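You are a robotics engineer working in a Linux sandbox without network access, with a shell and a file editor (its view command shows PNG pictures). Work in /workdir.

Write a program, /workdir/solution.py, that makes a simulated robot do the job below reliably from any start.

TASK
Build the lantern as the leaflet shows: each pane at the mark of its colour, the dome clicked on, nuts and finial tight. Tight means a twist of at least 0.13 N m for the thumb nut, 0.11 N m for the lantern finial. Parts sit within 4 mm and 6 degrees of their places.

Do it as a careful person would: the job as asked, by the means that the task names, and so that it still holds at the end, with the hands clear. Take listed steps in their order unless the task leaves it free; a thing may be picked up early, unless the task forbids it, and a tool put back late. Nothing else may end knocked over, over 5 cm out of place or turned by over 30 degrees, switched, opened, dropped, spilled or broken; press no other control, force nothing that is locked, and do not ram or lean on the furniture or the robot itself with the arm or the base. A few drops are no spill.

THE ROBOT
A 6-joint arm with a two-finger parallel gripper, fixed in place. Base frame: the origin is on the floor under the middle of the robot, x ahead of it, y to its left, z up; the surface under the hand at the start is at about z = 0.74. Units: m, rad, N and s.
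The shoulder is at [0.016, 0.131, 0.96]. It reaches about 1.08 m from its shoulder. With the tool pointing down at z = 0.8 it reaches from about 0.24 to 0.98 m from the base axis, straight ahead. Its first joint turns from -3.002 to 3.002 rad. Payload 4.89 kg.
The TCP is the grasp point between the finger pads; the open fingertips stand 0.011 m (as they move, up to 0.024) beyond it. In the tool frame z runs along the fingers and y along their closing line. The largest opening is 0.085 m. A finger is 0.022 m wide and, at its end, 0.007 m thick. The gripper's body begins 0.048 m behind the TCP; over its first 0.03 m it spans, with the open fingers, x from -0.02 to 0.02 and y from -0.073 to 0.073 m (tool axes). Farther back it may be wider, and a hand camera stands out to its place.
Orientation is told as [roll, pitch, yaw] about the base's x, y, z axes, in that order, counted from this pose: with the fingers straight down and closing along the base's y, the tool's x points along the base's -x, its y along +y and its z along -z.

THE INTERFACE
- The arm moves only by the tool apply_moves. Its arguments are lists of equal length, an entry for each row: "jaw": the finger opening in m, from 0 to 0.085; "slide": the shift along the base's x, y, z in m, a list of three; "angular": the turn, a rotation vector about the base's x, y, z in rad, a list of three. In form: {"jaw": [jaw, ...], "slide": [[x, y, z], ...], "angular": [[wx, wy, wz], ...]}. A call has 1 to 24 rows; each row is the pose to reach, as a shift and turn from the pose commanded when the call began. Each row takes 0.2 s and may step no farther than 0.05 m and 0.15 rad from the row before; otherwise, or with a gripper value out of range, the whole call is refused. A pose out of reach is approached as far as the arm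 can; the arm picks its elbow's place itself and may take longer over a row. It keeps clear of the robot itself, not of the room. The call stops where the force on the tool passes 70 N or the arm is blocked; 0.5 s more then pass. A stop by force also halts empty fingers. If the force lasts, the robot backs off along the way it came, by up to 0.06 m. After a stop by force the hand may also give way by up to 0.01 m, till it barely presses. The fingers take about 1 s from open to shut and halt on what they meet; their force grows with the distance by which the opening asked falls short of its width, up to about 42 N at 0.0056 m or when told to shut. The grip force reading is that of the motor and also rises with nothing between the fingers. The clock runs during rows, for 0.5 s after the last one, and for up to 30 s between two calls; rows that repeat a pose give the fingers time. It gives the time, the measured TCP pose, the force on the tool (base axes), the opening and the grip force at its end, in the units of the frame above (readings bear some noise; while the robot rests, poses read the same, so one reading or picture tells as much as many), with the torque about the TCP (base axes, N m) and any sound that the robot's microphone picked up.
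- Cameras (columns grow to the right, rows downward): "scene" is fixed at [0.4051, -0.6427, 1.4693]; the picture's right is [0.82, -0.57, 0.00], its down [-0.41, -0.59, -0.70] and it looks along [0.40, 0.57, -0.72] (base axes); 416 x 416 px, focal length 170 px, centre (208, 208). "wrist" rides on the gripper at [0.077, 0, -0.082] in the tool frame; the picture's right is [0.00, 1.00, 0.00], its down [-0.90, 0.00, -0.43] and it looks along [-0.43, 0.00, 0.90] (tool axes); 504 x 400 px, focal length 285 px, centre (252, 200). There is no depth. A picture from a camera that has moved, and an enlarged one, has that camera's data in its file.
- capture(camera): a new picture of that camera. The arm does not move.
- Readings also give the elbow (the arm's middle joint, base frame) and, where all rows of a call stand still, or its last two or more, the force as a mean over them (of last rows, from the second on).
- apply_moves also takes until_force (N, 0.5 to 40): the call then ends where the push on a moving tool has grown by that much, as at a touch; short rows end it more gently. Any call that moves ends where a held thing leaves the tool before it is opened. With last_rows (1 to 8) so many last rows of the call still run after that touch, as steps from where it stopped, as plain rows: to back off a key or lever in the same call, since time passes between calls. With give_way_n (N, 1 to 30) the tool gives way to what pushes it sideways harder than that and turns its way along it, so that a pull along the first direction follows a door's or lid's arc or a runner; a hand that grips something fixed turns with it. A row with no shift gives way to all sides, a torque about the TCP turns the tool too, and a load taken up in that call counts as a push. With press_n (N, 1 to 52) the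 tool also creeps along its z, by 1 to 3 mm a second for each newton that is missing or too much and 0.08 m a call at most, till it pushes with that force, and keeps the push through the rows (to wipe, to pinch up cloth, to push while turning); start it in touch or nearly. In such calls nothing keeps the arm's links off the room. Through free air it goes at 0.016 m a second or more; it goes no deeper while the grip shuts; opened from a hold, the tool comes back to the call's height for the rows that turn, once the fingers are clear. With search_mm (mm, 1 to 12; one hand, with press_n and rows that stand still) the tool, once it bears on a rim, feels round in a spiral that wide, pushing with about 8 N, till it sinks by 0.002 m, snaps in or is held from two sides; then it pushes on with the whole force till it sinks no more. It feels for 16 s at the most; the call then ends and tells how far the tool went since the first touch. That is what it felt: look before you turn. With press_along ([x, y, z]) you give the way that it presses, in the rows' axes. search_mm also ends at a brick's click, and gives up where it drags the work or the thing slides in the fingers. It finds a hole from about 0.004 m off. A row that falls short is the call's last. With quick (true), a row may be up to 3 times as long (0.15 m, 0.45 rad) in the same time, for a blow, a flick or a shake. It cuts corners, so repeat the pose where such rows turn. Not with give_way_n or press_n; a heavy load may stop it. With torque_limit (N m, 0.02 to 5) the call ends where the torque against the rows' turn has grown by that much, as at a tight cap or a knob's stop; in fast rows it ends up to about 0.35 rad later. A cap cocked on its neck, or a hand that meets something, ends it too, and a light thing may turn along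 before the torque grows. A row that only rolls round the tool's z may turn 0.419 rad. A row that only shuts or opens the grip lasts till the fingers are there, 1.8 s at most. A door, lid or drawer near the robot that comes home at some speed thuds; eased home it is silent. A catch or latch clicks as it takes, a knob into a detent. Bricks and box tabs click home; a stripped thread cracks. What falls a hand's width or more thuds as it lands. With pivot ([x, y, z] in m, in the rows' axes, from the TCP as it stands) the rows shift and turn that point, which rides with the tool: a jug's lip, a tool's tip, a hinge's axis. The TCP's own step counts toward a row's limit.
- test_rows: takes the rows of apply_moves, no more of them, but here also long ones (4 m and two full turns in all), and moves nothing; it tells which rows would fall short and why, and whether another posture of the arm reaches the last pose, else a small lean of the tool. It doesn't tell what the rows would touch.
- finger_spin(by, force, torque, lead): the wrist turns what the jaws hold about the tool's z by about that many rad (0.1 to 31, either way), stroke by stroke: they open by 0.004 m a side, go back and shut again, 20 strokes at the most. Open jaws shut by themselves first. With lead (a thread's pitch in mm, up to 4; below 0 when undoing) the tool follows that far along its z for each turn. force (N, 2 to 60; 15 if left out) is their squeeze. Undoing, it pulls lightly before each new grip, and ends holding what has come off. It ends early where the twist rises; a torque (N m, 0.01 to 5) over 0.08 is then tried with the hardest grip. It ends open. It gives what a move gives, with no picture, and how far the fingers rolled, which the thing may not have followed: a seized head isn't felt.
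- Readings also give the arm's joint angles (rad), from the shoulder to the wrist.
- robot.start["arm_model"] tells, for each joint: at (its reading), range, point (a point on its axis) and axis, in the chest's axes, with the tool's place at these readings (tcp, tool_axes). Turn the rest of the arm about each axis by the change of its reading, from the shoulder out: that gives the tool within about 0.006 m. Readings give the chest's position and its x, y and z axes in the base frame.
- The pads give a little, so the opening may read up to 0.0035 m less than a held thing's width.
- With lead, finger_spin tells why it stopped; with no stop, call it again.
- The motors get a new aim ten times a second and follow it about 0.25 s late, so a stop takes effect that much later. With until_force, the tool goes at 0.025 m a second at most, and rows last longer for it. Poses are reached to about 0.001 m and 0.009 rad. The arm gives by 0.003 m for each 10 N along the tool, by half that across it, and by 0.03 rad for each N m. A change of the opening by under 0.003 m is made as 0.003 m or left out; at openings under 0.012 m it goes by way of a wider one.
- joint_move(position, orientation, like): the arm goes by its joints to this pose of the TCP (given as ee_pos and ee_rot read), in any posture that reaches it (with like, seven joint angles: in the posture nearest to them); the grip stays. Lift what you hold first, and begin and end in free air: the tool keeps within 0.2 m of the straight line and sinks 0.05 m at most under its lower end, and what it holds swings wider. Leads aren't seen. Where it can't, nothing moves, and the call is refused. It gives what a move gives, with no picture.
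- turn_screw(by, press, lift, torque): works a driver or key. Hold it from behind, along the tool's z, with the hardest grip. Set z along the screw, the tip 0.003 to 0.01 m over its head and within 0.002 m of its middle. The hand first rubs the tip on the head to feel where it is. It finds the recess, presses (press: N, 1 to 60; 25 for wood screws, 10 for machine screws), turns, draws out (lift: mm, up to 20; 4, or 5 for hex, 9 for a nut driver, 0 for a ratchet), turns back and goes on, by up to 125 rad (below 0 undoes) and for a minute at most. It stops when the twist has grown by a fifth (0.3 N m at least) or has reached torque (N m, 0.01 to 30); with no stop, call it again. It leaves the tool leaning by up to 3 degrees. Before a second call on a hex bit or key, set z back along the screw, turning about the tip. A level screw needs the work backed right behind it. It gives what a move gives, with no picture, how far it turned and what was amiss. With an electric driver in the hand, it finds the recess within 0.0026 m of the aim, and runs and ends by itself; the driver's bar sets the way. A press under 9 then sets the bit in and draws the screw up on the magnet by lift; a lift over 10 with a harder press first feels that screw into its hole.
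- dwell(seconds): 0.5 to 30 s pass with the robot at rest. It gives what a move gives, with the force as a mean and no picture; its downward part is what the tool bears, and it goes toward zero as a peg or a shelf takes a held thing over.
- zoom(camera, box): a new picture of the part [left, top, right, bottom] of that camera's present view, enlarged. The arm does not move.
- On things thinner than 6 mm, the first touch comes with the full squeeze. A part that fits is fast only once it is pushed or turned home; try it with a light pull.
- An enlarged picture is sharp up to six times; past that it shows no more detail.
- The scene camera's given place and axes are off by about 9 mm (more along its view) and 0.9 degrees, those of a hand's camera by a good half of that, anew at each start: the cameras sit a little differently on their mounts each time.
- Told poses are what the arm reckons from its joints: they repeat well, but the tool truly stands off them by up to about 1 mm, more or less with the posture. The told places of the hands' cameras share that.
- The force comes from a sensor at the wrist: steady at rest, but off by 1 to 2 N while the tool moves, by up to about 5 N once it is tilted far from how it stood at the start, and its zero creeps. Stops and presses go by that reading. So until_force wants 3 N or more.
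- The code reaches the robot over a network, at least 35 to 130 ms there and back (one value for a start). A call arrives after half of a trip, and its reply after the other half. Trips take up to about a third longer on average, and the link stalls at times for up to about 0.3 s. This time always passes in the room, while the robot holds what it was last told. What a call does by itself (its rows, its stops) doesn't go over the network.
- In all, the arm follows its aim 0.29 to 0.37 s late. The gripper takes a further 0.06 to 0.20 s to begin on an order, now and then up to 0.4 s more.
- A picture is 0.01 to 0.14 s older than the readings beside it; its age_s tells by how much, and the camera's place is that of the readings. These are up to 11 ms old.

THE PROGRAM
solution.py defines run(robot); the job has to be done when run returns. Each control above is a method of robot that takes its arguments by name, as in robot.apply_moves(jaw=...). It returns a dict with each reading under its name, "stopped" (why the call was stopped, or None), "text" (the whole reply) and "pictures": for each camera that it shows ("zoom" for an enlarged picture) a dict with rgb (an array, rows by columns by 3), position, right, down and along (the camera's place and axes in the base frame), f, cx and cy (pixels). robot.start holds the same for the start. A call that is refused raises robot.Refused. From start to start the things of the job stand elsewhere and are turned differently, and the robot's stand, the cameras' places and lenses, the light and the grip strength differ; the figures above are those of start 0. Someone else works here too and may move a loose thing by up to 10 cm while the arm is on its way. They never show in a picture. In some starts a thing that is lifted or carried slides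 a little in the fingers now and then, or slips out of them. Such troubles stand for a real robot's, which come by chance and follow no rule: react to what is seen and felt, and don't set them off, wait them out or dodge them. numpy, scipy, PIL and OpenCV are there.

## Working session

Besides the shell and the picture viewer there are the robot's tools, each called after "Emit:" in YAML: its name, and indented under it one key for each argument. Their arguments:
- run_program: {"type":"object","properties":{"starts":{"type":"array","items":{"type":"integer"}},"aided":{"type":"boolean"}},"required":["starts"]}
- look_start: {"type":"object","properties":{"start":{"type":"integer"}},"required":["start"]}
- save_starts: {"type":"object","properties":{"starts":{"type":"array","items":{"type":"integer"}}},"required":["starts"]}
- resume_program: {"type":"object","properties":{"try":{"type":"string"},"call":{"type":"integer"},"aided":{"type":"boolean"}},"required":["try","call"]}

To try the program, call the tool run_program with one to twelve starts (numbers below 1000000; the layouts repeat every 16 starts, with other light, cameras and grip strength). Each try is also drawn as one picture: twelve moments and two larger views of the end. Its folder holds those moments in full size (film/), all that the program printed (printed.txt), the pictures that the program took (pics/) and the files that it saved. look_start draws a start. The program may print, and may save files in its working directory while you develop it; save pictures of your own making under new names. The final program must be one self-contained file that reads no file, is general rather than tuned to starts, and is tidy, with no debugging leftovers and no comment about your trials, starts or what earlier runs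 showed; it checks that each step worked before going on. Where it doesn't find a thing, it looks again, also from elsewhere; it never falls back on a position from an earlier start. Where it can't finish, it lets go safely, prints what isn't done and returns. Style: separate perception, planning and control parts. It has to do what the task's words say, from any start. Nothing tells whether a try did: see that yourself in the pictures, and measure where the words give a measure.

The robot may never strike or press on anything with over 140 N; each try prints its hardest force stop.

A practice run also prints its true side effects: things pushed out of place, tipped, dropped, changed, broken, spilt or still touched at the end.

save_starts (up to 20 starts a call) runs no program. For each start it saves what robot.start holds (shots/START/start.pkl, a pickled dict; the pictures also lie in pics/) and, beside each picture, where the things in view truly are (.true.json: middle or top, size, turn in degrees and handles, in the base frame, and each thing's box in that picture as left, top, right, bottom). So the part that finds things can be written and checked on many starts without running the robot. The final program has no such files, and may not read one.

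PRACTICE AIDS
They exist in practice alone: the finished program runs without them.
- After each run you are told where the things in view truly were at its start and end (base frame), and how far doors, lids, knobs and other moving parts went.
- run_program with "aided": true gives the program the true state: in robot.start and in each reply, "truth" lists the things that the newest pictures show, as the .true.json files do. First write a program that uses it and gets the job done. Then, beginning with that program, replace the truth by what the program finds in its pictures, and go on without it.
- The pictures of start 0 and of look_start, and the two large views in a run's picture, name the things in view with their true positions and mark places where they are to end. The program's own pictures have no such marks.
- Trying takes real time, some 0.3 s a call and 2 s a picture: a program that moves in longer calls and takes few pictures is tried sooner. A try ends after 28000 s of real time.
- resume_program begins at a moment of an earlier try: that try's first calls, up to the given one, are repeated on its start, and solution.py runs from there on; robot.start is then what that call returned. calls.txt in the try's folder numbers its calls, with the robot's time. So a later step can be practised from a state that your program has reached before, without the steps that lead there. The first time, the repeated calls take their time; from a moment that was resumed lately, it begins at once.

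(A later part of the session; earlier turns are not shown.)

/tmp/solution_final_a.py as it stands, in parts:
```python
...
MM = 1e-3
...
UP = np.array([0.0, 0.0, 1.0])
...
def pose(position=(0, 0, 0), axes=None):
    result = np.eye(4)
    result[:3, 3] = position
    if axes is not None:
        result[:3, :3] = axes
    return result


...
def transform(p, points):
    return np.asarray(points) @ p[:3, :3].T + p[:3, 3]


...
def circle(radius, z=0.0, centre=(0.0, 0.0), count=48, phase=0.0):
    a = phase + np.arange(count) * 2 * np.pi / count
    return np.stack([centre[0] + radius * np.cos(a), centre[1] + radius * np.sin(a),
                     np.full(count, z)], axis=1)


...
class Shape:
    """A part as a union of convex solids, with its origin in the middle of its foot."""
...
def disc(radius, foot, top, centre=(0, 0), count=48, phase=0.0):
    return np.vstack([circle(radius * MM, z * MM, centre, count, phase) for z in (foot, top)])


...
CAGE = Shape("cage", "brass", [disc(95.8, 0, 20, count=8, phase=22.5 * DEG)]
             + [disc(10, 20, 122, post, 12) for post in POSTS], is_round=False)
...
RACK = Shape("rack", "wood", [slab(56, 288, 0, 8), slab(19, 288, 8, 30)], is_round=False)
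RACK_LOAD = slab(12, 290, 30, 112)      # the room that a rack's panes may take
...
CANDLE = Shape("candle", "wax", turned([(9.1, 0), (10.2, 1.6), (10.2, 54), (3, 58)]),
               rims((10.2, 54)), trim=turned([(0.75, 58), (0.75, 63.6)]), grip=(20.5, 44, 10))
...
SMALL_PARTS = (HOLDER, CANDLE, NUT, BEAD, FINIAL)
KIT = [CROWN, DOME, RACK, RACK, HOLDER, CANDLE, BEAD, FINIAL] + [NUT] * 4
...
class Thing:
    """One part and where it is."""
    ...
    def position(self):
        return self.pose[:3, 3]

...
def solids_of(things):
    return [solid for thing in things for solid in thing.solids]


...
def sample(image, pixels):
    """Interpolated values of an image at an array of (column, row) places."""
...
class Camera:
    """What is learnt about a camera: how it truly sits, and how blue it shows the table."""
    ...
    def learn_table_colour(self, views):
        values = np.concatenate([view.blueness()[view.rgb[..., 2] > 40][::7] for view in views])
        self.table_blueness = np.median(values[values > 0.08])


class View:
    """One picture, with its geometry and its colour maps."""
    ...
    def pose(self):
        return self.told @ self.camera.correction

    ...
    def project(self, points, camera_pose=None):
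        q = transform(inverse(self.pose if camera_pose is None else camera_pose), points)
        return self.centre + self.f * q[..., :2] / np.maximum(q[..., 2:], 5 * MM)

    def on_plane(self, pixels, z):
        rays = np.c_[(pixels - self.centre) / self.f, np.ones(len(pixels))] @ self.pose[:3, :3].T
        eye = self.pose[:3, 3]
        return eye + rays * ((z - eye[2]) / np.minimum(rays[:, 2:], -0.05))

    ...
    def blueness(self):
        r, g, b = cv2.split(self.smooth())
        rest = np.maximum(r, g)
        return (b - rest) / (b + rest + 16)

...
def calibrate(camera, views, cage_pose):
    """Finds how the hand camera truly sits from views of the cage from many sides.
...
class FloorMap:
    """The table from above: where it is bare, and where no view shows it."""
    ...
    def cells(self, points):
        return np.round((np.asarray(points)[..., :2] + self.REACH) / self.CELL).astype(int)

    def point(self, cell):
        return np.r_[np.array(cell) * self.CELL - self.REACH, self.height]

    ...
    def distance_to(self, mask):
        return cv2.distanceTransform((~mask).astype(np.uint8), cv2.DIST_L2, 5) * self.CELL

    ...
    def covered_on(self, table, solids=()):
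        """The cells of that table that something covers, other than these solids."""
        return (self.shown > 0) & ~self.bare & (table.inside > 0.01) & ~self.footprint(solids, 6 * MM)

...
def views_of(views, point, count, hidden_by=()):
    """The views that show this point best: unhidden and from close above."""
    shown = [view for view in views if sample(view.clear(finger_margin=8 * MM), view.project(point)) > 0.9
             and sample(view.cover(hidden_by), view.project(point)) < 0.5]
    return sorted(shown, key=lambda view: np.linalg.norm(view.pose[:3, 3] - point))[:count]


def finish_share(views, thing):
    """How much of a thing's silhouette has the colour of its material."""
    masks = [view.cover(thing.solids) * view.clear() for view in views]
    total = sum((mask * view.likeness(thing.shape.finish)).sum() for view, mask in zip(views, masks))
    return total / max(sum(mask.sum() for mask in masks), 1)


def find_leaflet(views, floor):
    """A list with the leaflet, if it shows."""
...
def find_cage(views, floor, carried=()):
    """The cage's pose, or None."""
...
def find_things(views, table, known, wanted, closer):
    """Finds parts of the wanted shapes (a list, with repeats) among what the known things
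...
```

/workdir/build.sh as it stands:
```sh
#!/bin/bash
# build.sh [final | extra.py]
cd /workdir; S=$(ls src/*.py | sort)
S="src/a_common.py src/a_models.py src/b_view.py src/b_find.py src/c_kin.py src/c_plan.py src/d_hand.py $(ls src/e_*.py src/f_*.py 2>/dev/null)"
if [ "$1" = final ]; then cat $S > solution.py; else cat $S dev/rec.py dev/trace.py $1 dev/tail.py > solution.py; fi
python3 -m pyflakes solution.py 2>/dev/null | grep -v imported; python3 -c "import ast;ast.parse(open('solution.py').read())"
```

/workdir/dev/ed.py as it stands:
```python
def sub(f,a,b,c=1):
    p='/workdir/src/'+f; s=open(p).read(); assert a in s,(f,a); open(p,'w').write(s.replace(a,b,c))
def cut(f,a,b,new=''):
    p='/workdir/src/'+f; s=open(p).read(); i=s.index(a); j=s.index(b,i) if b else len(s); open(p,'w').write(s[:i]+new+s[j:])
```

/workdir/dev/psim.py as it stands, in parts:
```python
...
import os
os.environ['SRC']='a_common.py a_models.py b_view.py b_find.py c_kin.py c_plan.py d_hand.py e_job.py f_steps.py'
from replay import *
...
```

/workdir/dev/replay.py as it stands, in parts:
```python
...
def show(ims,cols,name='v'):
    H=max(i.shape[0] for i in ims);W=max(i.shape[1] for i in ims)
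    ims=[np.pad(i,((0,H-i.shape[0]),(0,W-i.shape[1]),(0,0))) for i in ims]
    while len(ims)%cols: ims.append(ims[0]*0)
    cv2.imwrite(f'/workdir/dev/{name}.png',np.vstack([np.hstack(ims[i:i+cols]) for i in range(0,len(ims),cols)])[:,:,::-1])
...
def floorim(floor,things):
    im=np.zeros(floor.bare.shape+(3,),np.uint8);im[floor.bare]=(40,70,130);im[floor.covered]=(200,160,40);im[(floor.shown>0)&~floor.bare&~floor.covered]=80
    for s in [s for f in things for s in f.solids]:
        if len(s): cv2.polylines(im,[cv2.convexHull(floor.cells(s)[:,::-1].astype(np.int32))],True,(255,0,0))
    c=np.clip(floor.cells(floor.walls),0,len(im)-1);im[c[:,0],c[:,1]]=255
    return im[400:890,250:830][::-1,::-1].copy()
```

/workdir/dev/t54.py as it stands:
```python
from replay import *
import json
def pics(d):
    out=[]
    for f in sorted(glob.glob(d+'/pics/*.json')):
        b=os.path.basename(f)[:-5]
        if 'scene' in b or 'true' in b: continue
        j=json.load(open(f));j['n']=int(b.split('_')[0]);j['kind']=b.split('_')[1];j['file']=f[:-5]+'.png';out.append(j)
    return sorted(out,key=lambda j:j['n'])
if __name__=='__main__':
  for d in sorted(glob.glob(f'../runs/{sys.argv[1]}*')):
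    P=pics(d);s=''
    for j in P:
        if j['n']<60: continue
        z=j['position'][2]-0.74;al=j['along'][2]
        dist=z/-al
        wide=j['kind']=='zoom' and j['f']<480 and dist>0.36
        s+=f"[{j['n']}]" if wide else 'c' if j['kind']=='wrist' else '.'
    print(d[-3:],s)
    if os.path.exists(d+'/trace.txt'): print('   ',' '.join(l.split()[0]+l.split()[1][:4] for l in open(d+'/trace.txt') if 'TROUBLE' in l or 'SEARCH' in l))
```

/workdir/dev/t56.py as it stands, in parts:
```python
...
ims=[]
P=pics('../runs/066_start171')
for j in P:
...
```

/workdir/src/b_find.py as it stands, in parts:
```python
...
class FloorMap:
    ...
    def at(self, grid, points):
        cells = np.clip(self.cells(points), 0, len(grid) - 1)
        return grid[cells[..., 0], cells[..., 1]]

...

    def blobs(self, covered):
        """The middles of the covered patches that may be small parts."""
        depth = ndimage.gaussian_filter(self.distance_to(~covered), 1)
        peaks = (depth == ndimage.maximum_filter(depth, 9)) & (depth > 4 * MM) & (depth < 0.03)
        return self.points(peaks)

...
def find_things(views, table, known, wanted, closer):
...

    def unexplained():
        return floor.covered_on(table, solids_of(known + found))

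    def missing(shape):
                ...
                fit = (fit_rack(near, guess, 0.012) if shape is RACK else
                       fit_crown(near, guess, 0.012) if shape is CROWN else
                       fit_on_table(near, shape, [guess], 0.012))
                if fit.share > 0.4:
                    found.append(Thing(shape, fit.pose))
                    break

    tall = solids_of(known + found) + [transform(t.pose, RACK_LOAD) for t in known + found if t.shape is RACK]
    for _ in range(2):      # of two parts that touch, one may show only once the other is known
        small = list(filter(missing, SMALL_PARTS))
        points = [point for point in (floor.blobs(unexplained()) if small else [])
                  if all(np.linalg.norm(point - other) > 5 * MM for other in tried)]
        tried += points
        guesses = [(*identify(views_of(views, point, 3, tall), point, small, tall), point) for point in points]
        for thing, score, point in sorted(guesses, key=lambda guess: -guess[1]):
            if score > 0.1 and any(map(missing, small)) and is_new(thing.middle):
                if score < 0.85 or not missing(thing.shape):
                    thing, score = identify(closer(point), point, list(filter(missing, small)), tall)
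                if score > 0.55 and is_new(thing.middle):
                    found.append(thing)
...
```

View /workdir/dev/v.png

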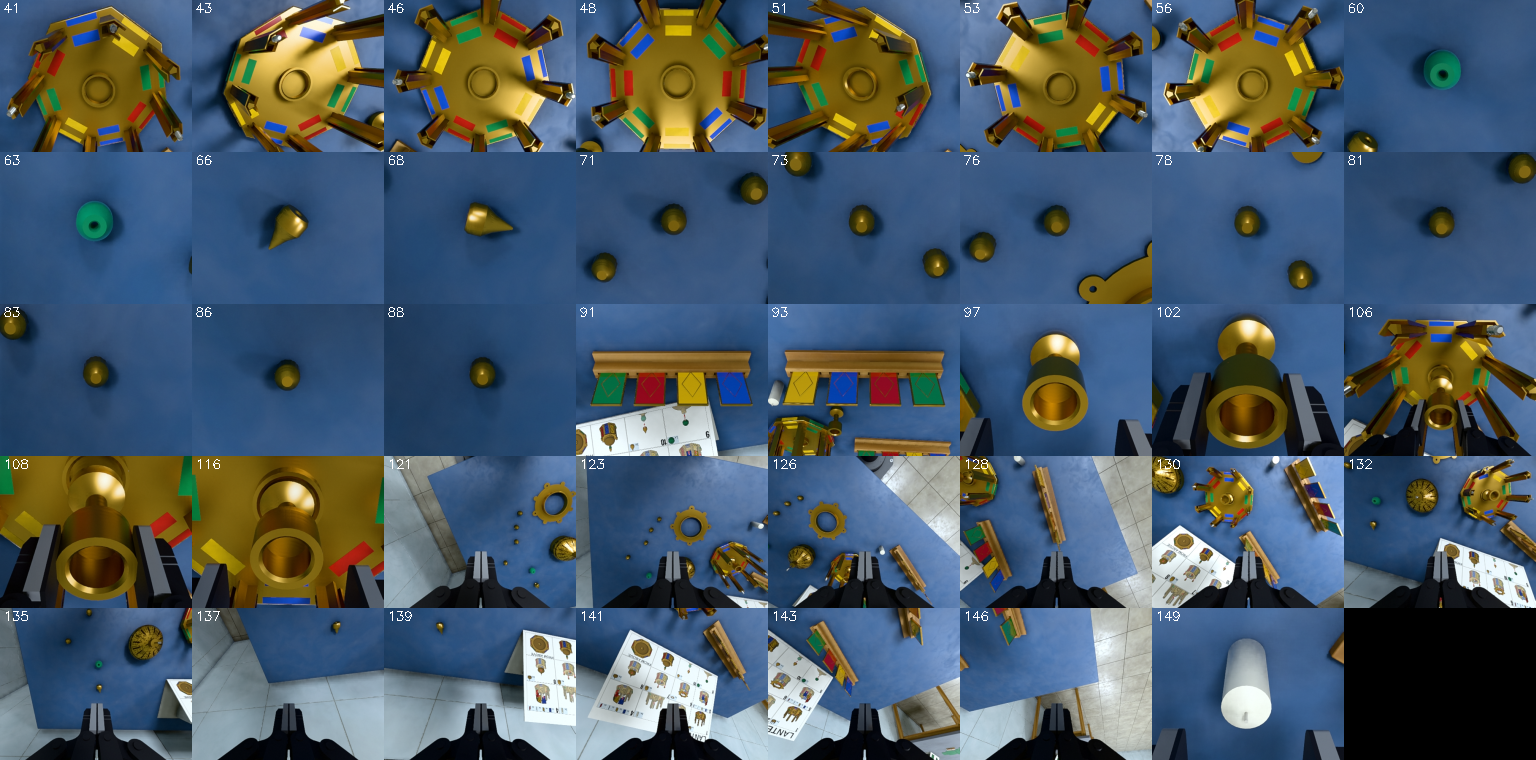

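View /workdir/runs/066_start175/film.png

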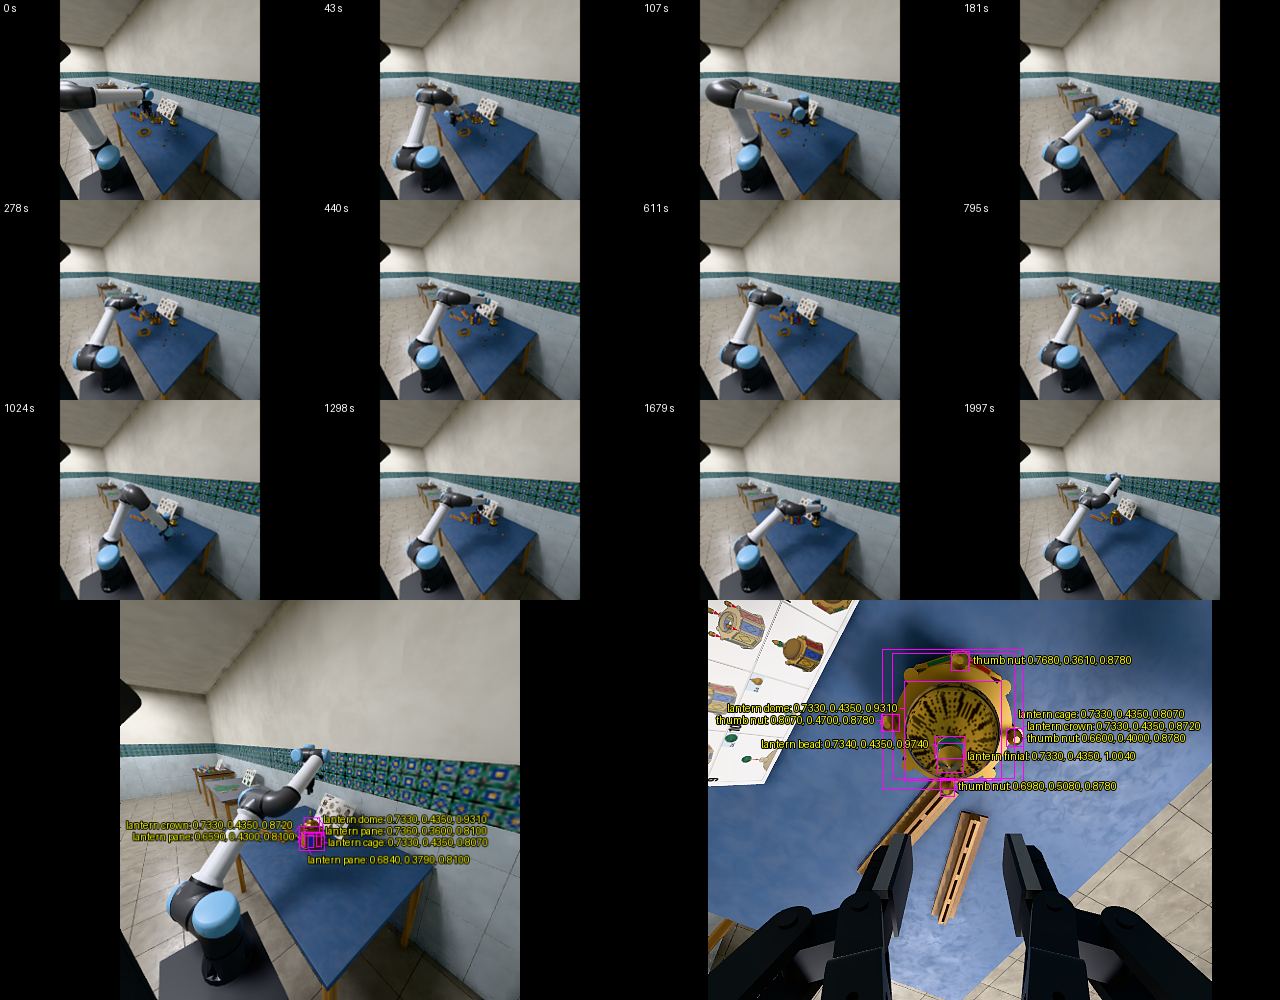

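```bash
cd /workdir/dev; cat t_stock.py; cat > t57.py <<'EOF'
from t54 import *
P=pics('../runs/066_start171');cam=Camera()
def V(j,w=0.0): 
    v=View(dict(j,rgb=cv2.imread(j['file'])[:,:,::-1]),cam,w);v.n=j['n'];return v
print([(j['n'],j['kind'][0]) for j in P[:26]])
views=[V(j) for j in P if j['kind']=='wrist' and 0<j['n']<40]
close=[V(j) for j in P if j['kind']=='zoom' and j['n']<=56]
cam.learn_table_colour(views);h=0.74
cage=find_cage(views,FloorMap(views,h));cage=Thing(CAGE,calibrate(cam,close,cage))
floor=FloorMap(views,h);known=[cage]+find_leaflet(views,floor)
_id=identify
def identify(vs,point,shapes,hb=()):
    r=_id(vs,point,shapes,hb);print(point.round(3),[v.n for v in vs],r[0],round(r[1],2),r[0] and r[0].upright);return r
def closer(p):
    print('closer',p.round(3))
    return [V(j) for j in P if 58<j['n']<90 and np.linalg.norm(View(dict(j,rgb=np.zeros((400,504,3))),cam).on_plane(np.array([[252,200.]]),h+.02)[0][:2]-p[:2])<.025]
found=find_things(views,floor,known,list(KIT),closer)
for t in found: print(t,t.position.round(3))
ims=[]
c=np.array([.449,.429,.76])
for v in views:
    x,y=v.project(c).round().astype(int)
    if 0<x<504 and 0<y<400:
        im=np.pad(v.rgb,((70,70),(70,70),(0,0)))[y:y+140,x:x+140];im=cv2.resize(im,None,fx=2.5,fy=2.5);cv2.putText(im,str(v.n),(3,12),0,.42,(255,255,255),1);ims.append(im)
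f=floorim(floor,known+found);i,j=floor.cells(c);i=489-(i-400);j=579-(j-250);ims.append(cv2.resize(f[i-44:i+44,j-44:j+44],None,fx=4,fy=4,interpolation=0))
show(ims,4)
EOF
python3 t57.py
```

```text
# re-run the first stock-taking on logged survey views and compare with what the run settled on
from replay import *
import replay
for run in sorted(os.path.basename(d) for p in sys.argv[1:] for d in glob.glob('/workdir/runs/'+p+'*')):
    fs=sorted(int(f.split('_')[-1][:-4]) for f in glob.glob(f'/workdir/runs/{run}/state_*.pkl'));n1=fs[1]
    f=open(f'/workdir/runs/{run}/log.pkl','rb');log=[]
    while not log or log[-1][0]<n1: log.append(pickle.load(f))
    cam,sc=state(run,n1);V=getviews(log,cam);views=[v for v in V if v.name=='capture']
    fl=FloorMap(views,sc.height);known=[t for t in sc.things if t.shape in (CAGE,STUD,LEAFLET)];out=[]
    def idn(vs,point,shapes,hid=()):
        r=_id(vs,point,shapes,hid)
        if r[1]>0.1 and not idn.c:
            t=min([t for t in sc.things if t.shape in SMALL_PARTS],key=lambda t:np.linalg.norm((t.middle-point)[:2]));d=np.linalg.norm((t.middle-point)[:2])
            out.append(f"{r[0].shape.name[:3] if r[0].shape is not HOLDER else 'hol'}{r[1]*100:.0f}"+('' if d<0.025 and t.shape is r[0].shape else f'!{point[:2].round(2)}'if d>0.025 else f'({t.shape.name})'))
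        idn.c=False;return r
    _id=getattr(replay,'_id0',identify);replay._id0=_id;replay.identify=idn;idn.c=False
    def closer(p):
        idn.c=True
        return [v for v in V if v.name=='zoom' and v.n>40 and np.linalg.norm(v.project(p)-v.size/2)<90 and v.scale(p)>2000][:2]
    found=find_things(views,fl,known,list(KIT),closer);print(run,len(found),' '.join(out),flush=True)
[(0, 'w'), (3, 'w'), (6, 'w'), (8, 'w'), (11, 'w'), (13, 'w'), (16, 'w'), (18, 'w'), (20, 'w'), (23, 'w'), (25, 'w'), (28, 'w'), (30, 'w'), (39, 'z'), (41, 'z'), (43, 'z'), (46, 'z'), (48, 'z'), (51, 'z'), (53, 'z'), (56, 'z'), (60, 'z'), (63, 'z'), (66, 'z'), (68, 'z'), (71, 'z')]
closer [0.801 0.006 0.74 ]
closer [0.897 0.009 0.74 ]
closer [ 0.558 -0.012  0.74 ]
closer [ 0.624 -0.03   0.74 ]
closer [0.501 0.018 0.74 ]
closer [ 0.714 -0.108  0.74 ]
crown [0.511 0.162 0.74 ]
dome [0.722 0.168 0.74 ]
rack [0.757 0.658 0.74 ]
rack [0.444 0.617 0.74 ]
candle holder [0.558 0.52  0.74 ]
bead [0.799 0.007 0.74 ]
finial [0.886 0.009 0.752]
thumb nut [ 0.556 -0.012  0.74 ]
thumb nut [ 0.623 -0.029  0.74 ]
thumb nut [0.5   0.018 0.74 ]
thumb nut [ 0.715 -0.107  0.74 ]
```

View /workdir/dev/v.png

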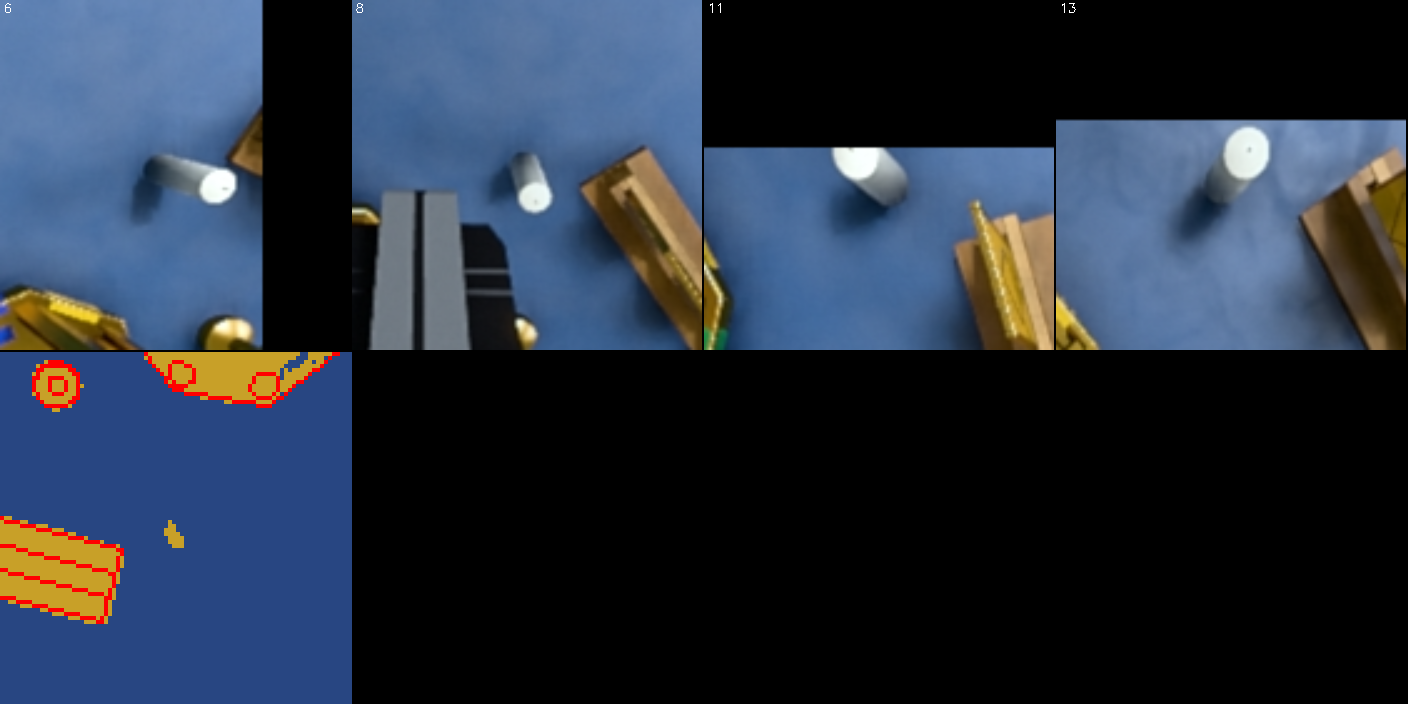

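```bash
cd /workdir/dev; cat > t58.py <<'EOF'
from t54 import *
import replay
def load(d):
    P=pics(d);cam=Camera()
    def V(j,w=0.0):
        v=View(dict(j,rgb=cv2.imread(j['file'])[:,:,::-1].copy()),cam,w);v.n=j['n'];return v
    k=next(i for i,j in enumerate(P) if j['kind']=='zoom')
    views=[V(j) for j in P[1:k]];close=[V(j) for j in P[k:k+8]]
    cam.learn_table_colour(views);h=0.74
    cage=find_cage(views,FloorMap(views,h))
    close=[v for v in close if np.linalg.norm(v.project(cage[:3,3])-v.size/2)<120]
    cage=Thing(CAGE,calibrate(cam,close,cage))
    floor=FloorMap(views,h);known=[cage]+find_leaflet(views,floor)
    return P,V,views,floor,known
CAND={0:(.875,.405),1:(.798,.36),2:(.487,.599),3:(.892,-.072),4:(.731,.097),5:(.666,-.032),6:(.864,.432),8:(.609,.219),9:(.748,.585),10:(.682,.466),11:(.449,.429),12:(.276,.387),13:(.505,.318),14:(.532,.617),15:(.76,.321)}
if __name__=='__main__':
  for d in sorted(x for p in sys.argv[1:] for x in glob.glob(f'../runs/{p}*')):
    lay=int(d[-3:])%16
    if lay not in CAND: continue
    P,V,views,floor,known=load(d);c=np.r_[CAND[lay],.74]
    cov=floor.covered_on(floor,solids_of(known));depth=ndimage.gaussian_filter(floor.distance_to(~cov),1)
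    i,j=floor.cells(c);dp=depth[i-3:i+4,j-3:j+4].max()
    vs=views_of(views,c,3)
    fs=finish_share(vs,Thing(Shape("","wax",[disc(6,4,16)]),pose(c)))
    fa=finish_share(vs,Thing(CANDLE,pose(c)))
    t,s=identify(vs,c,[CANDLE])
    bl=[np.median(np.concatenate([sample(v.blueness(),v.project(c+circle(5*MM,z*MM))) for v in vs])).round(3) for z in (4,15,30,45)]
    print(d[-12:],f'depth {dp*1000:.1f} foot {fs:.2f} all {fa:.2f} score {s:.2f} usual {views[0].camera.table_blueness:.3f}',*bl,flush=True)
EOF
(python3 t58.py 066 060 > /tmp/a.txt 2>&1 &  python3 t58.py 063 064 > /tmp/b.txt 2>&1; wait); cat /tmp/a.txt /tmp/b.txt
```

```text
060_start122 depth 8.6 foot 0.59 all 0.62 score 0.90 usual 0.135 -0.062 -0.066 -0.063 -0.05
060_start125 depth 7.5 foot 0.95 all 0.77 score 0.91 usual 0.161 0.003 -0.002 -0.011 -0.016
060_start126 depth 7.2 foot 0.90 all 0.75 score 0.95 usual 0.182 -0.005 -0.015 -0.022 -0.033
060_start128 depth 6.6 foot 0.79 all 0.73 score 0.83 usual 0.185 0.034 0.008 -0.004 -0.014
060_start129 depth 7.3 foot 0.86 all 0.81 score 0.95 usual 0.165 0.005 -0.006 -0.015 -0.022
060_start130 depth 7.4 foot 0.95 all 0.84 score 0.96 usual 0.179 -0.002 -0.008 -0.014 -0.022
060_start132 depth 8.4 foot 0.80 all 0.72 score 0.88 usual 0.178 0.003 -0.012 -0.03 -0.037
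060_start134 depth 5.2 foot 0.87 all 0.82 score 0.82 usual 0.194 0.034 0.022 0.012 -0.004
060_start136 depth 7.7 foot 0.80 all 0.70 score 0.88 usual 0.164 -0.019 -0.031 -0.036 -0.03
066_start170 depth 7.1 foot 0.83 all 0.75 score 0.73 usual 0.177 0.01 -0.006 -0.025 -0.034
066_start171 depth 3.8 foot 0.86 all 0.80 score 0.85 usual 0.181 0.046 0.024 0.002 -0.007
066_start172 depth 8.5 foot 0.92 all 0.82 score 0.97 usual 0.178 0.019 0.006 -0.008 -0.021
066_start173 depth 8.3 foot 0.93 all 0.76 score 0.91 usual 0.159 0.027 0.012 -0.013 -0.038
066_start174 depth 6.6 foot 0.87 all 0.78 score 0.92 usual 0.180 0.003 -0.006 -0.016 -0.022
066_start175 depth 6.4 foot 0.83 all 0.69 score 0.80 usual 0.155 -0.005 -0.027 -0.037 -0.053
066_start176 depth 6.5 foot 0.82 all 0.79 score 0.84 usual 0.166 0.01 -0.015 -0.027 -0.002
066_start177 depth 9.0 foot 0.87 all 0.79 score 0.95 usual 0.160 -0.002 -0.015 -0.025 -0.035
066_start178 depth 7.8 foot 0.91 all 0.82 score 0.96 usual 0.169 -0.007 -0.014 -0.021 -0.027
066_start179 depth 8.8 foot 1.00 all 0.88 score 0.99 usual 0.183 0.011 0.008 0.002 -0.004
066_start180 depth 7.5 foot 0.84 all 0.74 score 0.85 usual 0.184 0.032 0.01 -0.001 -0.009
066_start181 depth 7.7 foot 0.92 all 0.76 score 0.90 usual 0.176 0.007 -0.004 -0.015 -0.028
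063_start137 depth 7.3 foot 0.91 all 0.83 score 0.75 usual 0.186 0.019 0.014 0.008 0.001
063_start139 depth 4.3 foot 0.86 all 0.74 score 0.77 usual 0.179 0.042 0.018 -0.011 -0.024
063_start140 depth 8.5 foot 0.95 all 0.79 score 0.98 usual 0.176 0.008 -0.002 -0.014 -0.029
063_start142 depth 6.9 foot 0.94 all 0.86 score 0.92 usual 0.182 0.008 -0.001 -0.008 -0.016
063_start143 depth 5.8 foot 0.87 all 0.74 score 0.82 usual 0.157 0.003 -0.003 -0.005 -0.036
063_start147 depth 8.4 foot 0.91 all 0.81 score 0.97 usual 0.172 -0.011 -0.018 -0.023 -0.031
063_start149 depth 8.5 foot 0.94 all 0.78 score 0.95 usual 0.171 -0.001 -0.008 -0.018 -0.036
063_start154 depth 8.0 foot 0.88 all 0.82 score 0.76 usual 0.181 0.033 0.016 -0.007 -0.013
063_start156 depth 7.8 foot 0.84 all 0.78 score 0.96 usual 0.184 0.016 0.003 -0.005 -0.017
064_start160 depth 7.3 foot 0.62 all 0.63 score 0.89 usual 0.162 0.006 -0.025 -0.044 -0.047
064_start161 depth 7.5 foot 0.83 all 0.75 score 0.97 usual 0.177 -0.012 -0.022 -0.034 -0.044
064_start162 depth 8.2 foot 0.97 all 0.86 score 0.99 usual 0.178 0.0 -0.003 -0.009 -0.013
064_start163 depth 8.9 foot 0.92 all 0.78 score 0.97 usual 0.177 -0.006 -0.014 -0.024 -0.032
064_start164 depth 8.1 foot 0.84 all 0.76 score 0.89 usual 0.177 0.024 0.014 -0.001 -0.013
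064_start165 depth 8.1 foot 0.95 all 0.83 score 0.96 usual 0.191 0.016 0.007 -0.002 -0.011
064_start166 depth 8.1 foot 0.86 all 0.78 score 0.89 usual 0.164 -0.011 -0.022 -0.028 -0.031
064_start168 depth 6.6 foot 0.94 all 0.77 score 0.98 usual 0.185 0.018 0.005 -0.008 -0.016
064_start169 depth 7.5 foot 0.65 all 0.65 score 0.90 usual 0.158 -0.032 -0.047 -0.054 -0.058
```

```bash
cd /workdir/dev; grep -n "def strays" -A18 ../src/b_find.py; python3 - <<'EOF'
from ed import *
sub('b_find.py','''    def unexplained():
        return floor.covered_on(table, solids_of(known + found))
''','''    def unexplained(lift=0.0):
        section = FloorMap(views, table.height + lift) if lift else floor
        return section.covered_on(table, solids_of(known + found))
''')
sub('b_find.py','''    for _ in range(2):      # of two parts that touch, one may show only once the other is known
        small = list(filter(missing, SMALL_PARTS))
        points = [point for point in (floor.blobs(unexplained()) if small else [])
''','''    # Of two parts that touch, one may show only once the other is known. The candle's shaded foot may
    # pass for the table, so it is also looked for higher up.
    for shapes, lift in ((SMALL_PARTS, 0.0), (SMALL_PARTS, 0.0), ([CANDLE], 0.025)):
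        small = list(filter(missing, shapes))
        points = [point for point in (floor.blobs(unexplained(lift)) if small else [])
''')
EOF
cat > t59.py <<'EOF'
from t58 import *
# first stock-taking offline; a second time with only the raised pass, to see its margin and its false finds
for d in sorted(x for p in sys.argv[1:] for x in glob.glob(f'../runs/{p}*')):
    lay=int(d[-3:])%16
    P,V,views,floor,known=load(d)
    Z=[V(j) for j in P if j['kind']=='zoom' and 40<j['n']<135 and j['f']>600]
    asked=[]
    def closer(p):
        asked.append(p);return [v for v in Z if np.linalg.norm(v.project(p+.02*UP)-v.size/2)<70][:2]
    found=find_things(views,floor,known,list(KIT),closer)
    rest=known+[t for t in found if t.shape is not CANDLE]
    t0=time.time();up=FloorMap(views,0.765);cov=up.covered_on(floor,solids_of(rest));pts=floor.blobs(cov)
    depth=ndimage.gaussian_filter(floor.distance_to(~cov),1)
    tall=solids_of(rest)+[transform(t.pose,RACK_LOAD) for t in rest if t.shape is RACK]
    out=[]
    for p in pts:
        t,s=identify(views_of(views,p,3,tall),p,[CANDLE],tall)
        if s>0.1: out.append(f"{'ok' if lay in CAND and np.linalg.norm(p[:2]-CAND[lay])<.012 else p[:2].round(2)} d{floor.at(depth,p)*1000:.1f} s{s:.2f}")
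    print(d[-12:],len(found),'candle' if any(t.shape is CANDLE for t in found) else 'NO CANDLE',len(pts),'blobs',out,f'{time.time()-t0:.1f}s',flush=True)
EOF
(python3 t59.py 066 060 > /tmp/a.txt 2>&1 &  python3 t59.py 063 064 > /tmp/b.txt 2>&1; wait); cat /tmp/a.txt /tmp/b.txt
```

```text
515:    def strays(self, views):
516-        """The small parts on the table that are not where these views should show them."""
517-        def is_gone(thing):
518-            others = solids_of(other for other in self.things if other not in (thing, self.held))
519-            near = views_of(views, thing.middle, 3, others)
520-            return bool(near) and fit_on_table(near, thing.shape, [thing.pose], 3 * MM, others).share < 0.45
521-
522-        return [thing for thing in self.things
523-                if thing.shape in SMALL_PARTS and not thing.seat and thing is not self.held and is_gone(thing)]
524-
525-    def hiding(self, view, thing):
526-        """The solids of the other things that may stand in front of this one, but for thin rods."""
527-        solids, eye = [], view.pose[:3, 3]
528-        for other in self.things:
529-            if other is not thing and other is not self.held:
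530-                gap = np.linalg.norm((other.position - thing.position)[:2])
531-                if gap < other.shape.radius + thing.shape.radius + np.linalg.norm((eye - thing.position)[:2]):
532-                    solids += [solid for solid in other.solids if np.ptp(solid[:, :2], axis=0).max() > 6 * MM]
533-        return solids
060_start122 12 candle 551 blobs ['ok d10.4 s0.97'] 5.5s
060_start125 11 candle 482 blobs ['ok d11.1 s0.91'] 4.5s
060_start126 12 candle 129 blobs ['ok d9.6 s0.95'] 1.6s
060_start128 12 candle 283 blobs ['ok d9.4 s0.83'] 2.5s
060_start129 12 candle 497 blobs ['ok d10.0 s0.95'] 4.8s
060_start130 12 candle 169 blobs ['ok d9.7 s0.96'] 2.1s
060_start132 11 candle 533 blobs ['ok d10.6 s0.88'] 4.5s
060_start134 12 candle 593 blobs ['ok d9.4 s0.89'] 5.3s
060_start136 12 candle 512 blobs ['ok d10.5 s0.88'] 4.9s
066_start170 12 candle 385 blobs ['ok d10.1 s0.86'] 4.4s
066_start171 12 candle 342 blobs ['ok d9.5 s0.86'] 3.1s
066_start172 12 candle 150 blobs ['ok d10.5 s0.97'] 1.7s
066_start173 12 candle 382 blobs ['ok d11.2 s0.91'] 3.5s
066_start174 12 candle 60 blobs ['ok d9.8 s0.92'] 0.8s
066_start175 12 candle 219 blobs ['ok d9.4 s0.89'] 2.1s
066_start176 12 candle 336 blobs ['ok d9.6 s0.84'] 2.3s
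066_start177 12 candle 500 blobs ['ok d10.5 s0.95'] 4.9s
066_start178 12 candle 167 blobs ['ok d9.5 s0.96'] 2.1s
066_start179 12 candle 449 blobs ['ok d10.3 s0.99', '[0.94 0.25] d7.3 s0.78', '[0.94 0.27] d7.0 s0.36', '[0.95 0.28] d7.0 s0.36'] 4.5s
066_start180 12 candle 263 blobs ['ok d9.6 s0.85'] 2.3s
066_start181 12 candle 574 blobs ['ok d10.1 s0.90'] 4.8s
063_start137 12 candle 333 blobs ['ok d9.7 s0.88'] 2.8s
063_start139 12 candle 467 blobs ['ok d9.8 s0.77', '[1.03 0.28] d4.7 s0.43'] 4.2s
063_start140 12 candle 158 blobs ['ok d10.1 s0.98'] 1.7s
063_start142 12 candle 89 blobs ['ok d9.8 s0.92'] 1.1s
063_start143 12 candle 418 blobs ['ok d9.3 s0.88'] 3.4s
063_start147 12 candle 284 blobs ['ok d10.1 s0.97', '[0.94 0.25] d7.1 s0.75'] 2.9s
063_start149 12 candle 467 blobs ['ok d10.1 s0.95'] 4.5s
063_start151 12 candle 322 blobs ['[ 0.78 -0.43] d10.6 s0.96'] 3.4s
063_start154 12 candle 610 blobs ['ok d9.6 s0.88'] 6.3s
063_start156 12 candle 147 blobs ['ok d9.9 s0.96'] 1.5s
064_start160 12 candle 363 blobs ['ok d10.1 s0.89'] 2.8s
064_start161 12 candle 294 blobs ['ok d9.4 s0.97'] 3.0s
064_start162 12 candle 133 blobs ['ok d9.6 s0.99', '[0.84 0.79] d8.5 s0.14'] 1.6s
064_start163 12 candle 375 blobs ['ok d10.0 s0.97', '[0.94 0.25] d7.5 s0.82', '[0.94 0.27] d7.5 s0.42', '[0.95 0.27] d7.5 s0.80'] 3.7s
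064_start164 11 candle 495 blobs ['ok d9.9 s0.89'] 4.1s
064_start165 12 candle 455 blobs ['ok d10.1 s0.96'] 4.3s
064_start166 12 candle 595 blobs ['ok d10.5 s0.96'] 5.4s
064_start167 11 candle 595 blobs ['[ 0.78 -0.43] d9.8 s0.98'] 6.1s
064_start168 12 candle 368 blobs ['ok d9.9 s0.98'] 3.3s
064_start169 11 candle 286 blobs ['ok d10.3 s0.93'] 2.8s
```

```bash
cd /workdir/dev; grep -H KIT ../runs/06[034]*/trace.txt | awk '{print $3}' | sort | uniq -c;  grep -H KIT ../runs/06[034]*/trace.txt | grep -v "KIT 2[01]"; python3 - <<'EOF'
from ed import *
sub('b_find.py','''    def blobs(self, covered):
        """The middles of the covered patches that may be small parts."""
''','''    def blobs(self, covered, least_radius):
        """The middles of the covered patches that may be small parts."""
''')
sub('b_find.py','(depth > 4 * MM) & (depth < 0.03)','(depth > least_radius) & (depth < 0.03)')
sub('b_find.py','''    for shapes, lift in ((SMALL_PARTS, 0.0), (SMALL_PARTS, 0.0), ([CANDLE], 0.025)):''','''    for shapes, lift, least_radius in 2 * [(SMALL_PARTS, 0.0, 4 * MM)] + [([CANDLE], 0.025, 8 * MM)]:''')
sub('b_find.py','floor.blobs(unexplained(lift))','floor.blobs(unexplained(lift), least_radius)')
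EOF
sed -i 's/pts=floor.blobs(cov)/pts=floor.blobs(cov,8*MM)/; s/^    rest=known/    lack=list(KIT);[lack.remove(t.shape) for t in found];print("   lacks",[s.name for s in lack],[(p[:2].round(2),len(closer(p))) for p in list(asked)]) if lack else 0\n    rest=known/' t59.py
python3 t59.py 066_start171 066_start179 064_start163 060_start125 060_start132 064_start164 064_start167 064_start169; grep -n "blobs(" ../src/*.py
```

```text
     29 21
   lacks ['bead'] [(array([ 0.82, -0.05]), 0), (array([ 0.58, -0.08]), 2), (array([ 0.59, -0.04]), 2), (array([0.77, 0.01]), 2)]
060_start125 11 candle 167 blobs ['ok d11.1 s0.91'] 1.7s
   lacks ['bead'] [(array([ 0.92, -0.15]), 0), (array([ 0.67, -0.16]), 2), (array([ 0.77, -0.25]), 2), (array([ 0.58, -0.16]), 2), (array([ 0.8 , -0.17]), 2)]
060_start132 11 candle 156 blobs ['ok d10.6 s0.88'] 1.4s
064_start163 12 candle 211 blobs ['ok d10.0 s0.97'] 1.5s
   lacks ['bead'] [(array([ 0.92, -0.15]), 0), (array([ 0.8 , -0.17]), 2), (array([ 0.58, -0.16]), 2)]
064_start164 11 candle 199 blobs ['ok d9.9 s0.89'] 1.4s
   lacks ['thumb nut'] [(array([ 0.52, -0.37]), 0), (array([0.78, 0.16]), 2), (array([ 0.7 , -0.36]), 2), (array([0.85, 0.03]), 2), (array([ 0.73, -0.43]), 2), (array([ 0.48, -0.29]), 2)]
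064_start167 11 candle 164 blobs ['[ 0.78 -0.43] d9.8 s0.98'] 1.7s
   lacks ['bead'] [(array([ 0.49, -0.04]), 0), (array([0.8 , 0.57]), 2), (array([ 0.6 , -0.06]), 2), (array([ 0.83, -0.14]), 2), (array([ 0.56, -0.14]), 2), (array([ 0.6, -0.1]), 2), (array([ 0.74, -0.09]), 2)]
064_start169 11 candle 47 blobs ['ok d10.3 s0.93'] 0.6s
066_start171 12 candle 134 blobs ['ok d9.5 s0.86'] 1.0s
066_start179 12 candle 26 blobs ['ok d10.3 s0.99'] 0.5s
../src/b_find.py:123:    def blobs(self, covered, least_radius):
../src/b_find.py:285:        points = [point for point in (floor.blobs(unexplained(lift), least_radius) if small else [])
```

```bash
cd /workdir && ./build.sh final && python3 dev/lint.py; diff /tmp/solution_final_a.py solution.py; md5sum solution.py; cp solution.py /tmp/solution_final_b.py
```

```text
926c926
<     def blobs(self, covered):
---
>     def blobs(self, covered, least_radius):
929c929
<         peaks = (depth == ndimage.maximum_filter(depth, 9)) & (depth > 4 * MM) & (depth < 0.03)
---
>         peaks = (depth == ndimage.maximum_filter(depth, 9)) & (depth > least_radius) & (depth < 0.03)
1062,1063c1062,1064
<     def unexplained():
<         return floor.covered_on(table, solids_of(known + found))
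---
>     def unexplained(lift=0.0):
>         section = FloorMap(views, table.height + lift) if lift else floor
>         return section.covered_on(table, solids_of(known + found))
1083,1085c1084,1088
<     for _ in range(2):      # of two parts that touch, one may show only once the other is known
<         small = list(filter(missing, SMALL_PARTS))
<         points = [point for point in (floor.blobs(unexplained()) if small else [])
---
>     # Of two parts that touch, one may show only once the other is known. The candle's shaded foot may
>     # pass for the table, so it is also looked for higher up.
>     for shapes, lift, least_radius in 2 * [(SMALL_PARTS, 0.0, 4 * MM)] + [([CANDLE], 0.025, 8 * MM)]:
>         small = list(filter(missing, shapes))
>         points = [point for point in (floor.blobs(unexplained(lift), least_radius) if small else [])
55a7d227369ce1036a8bf0321ea2907b  solution.py
```

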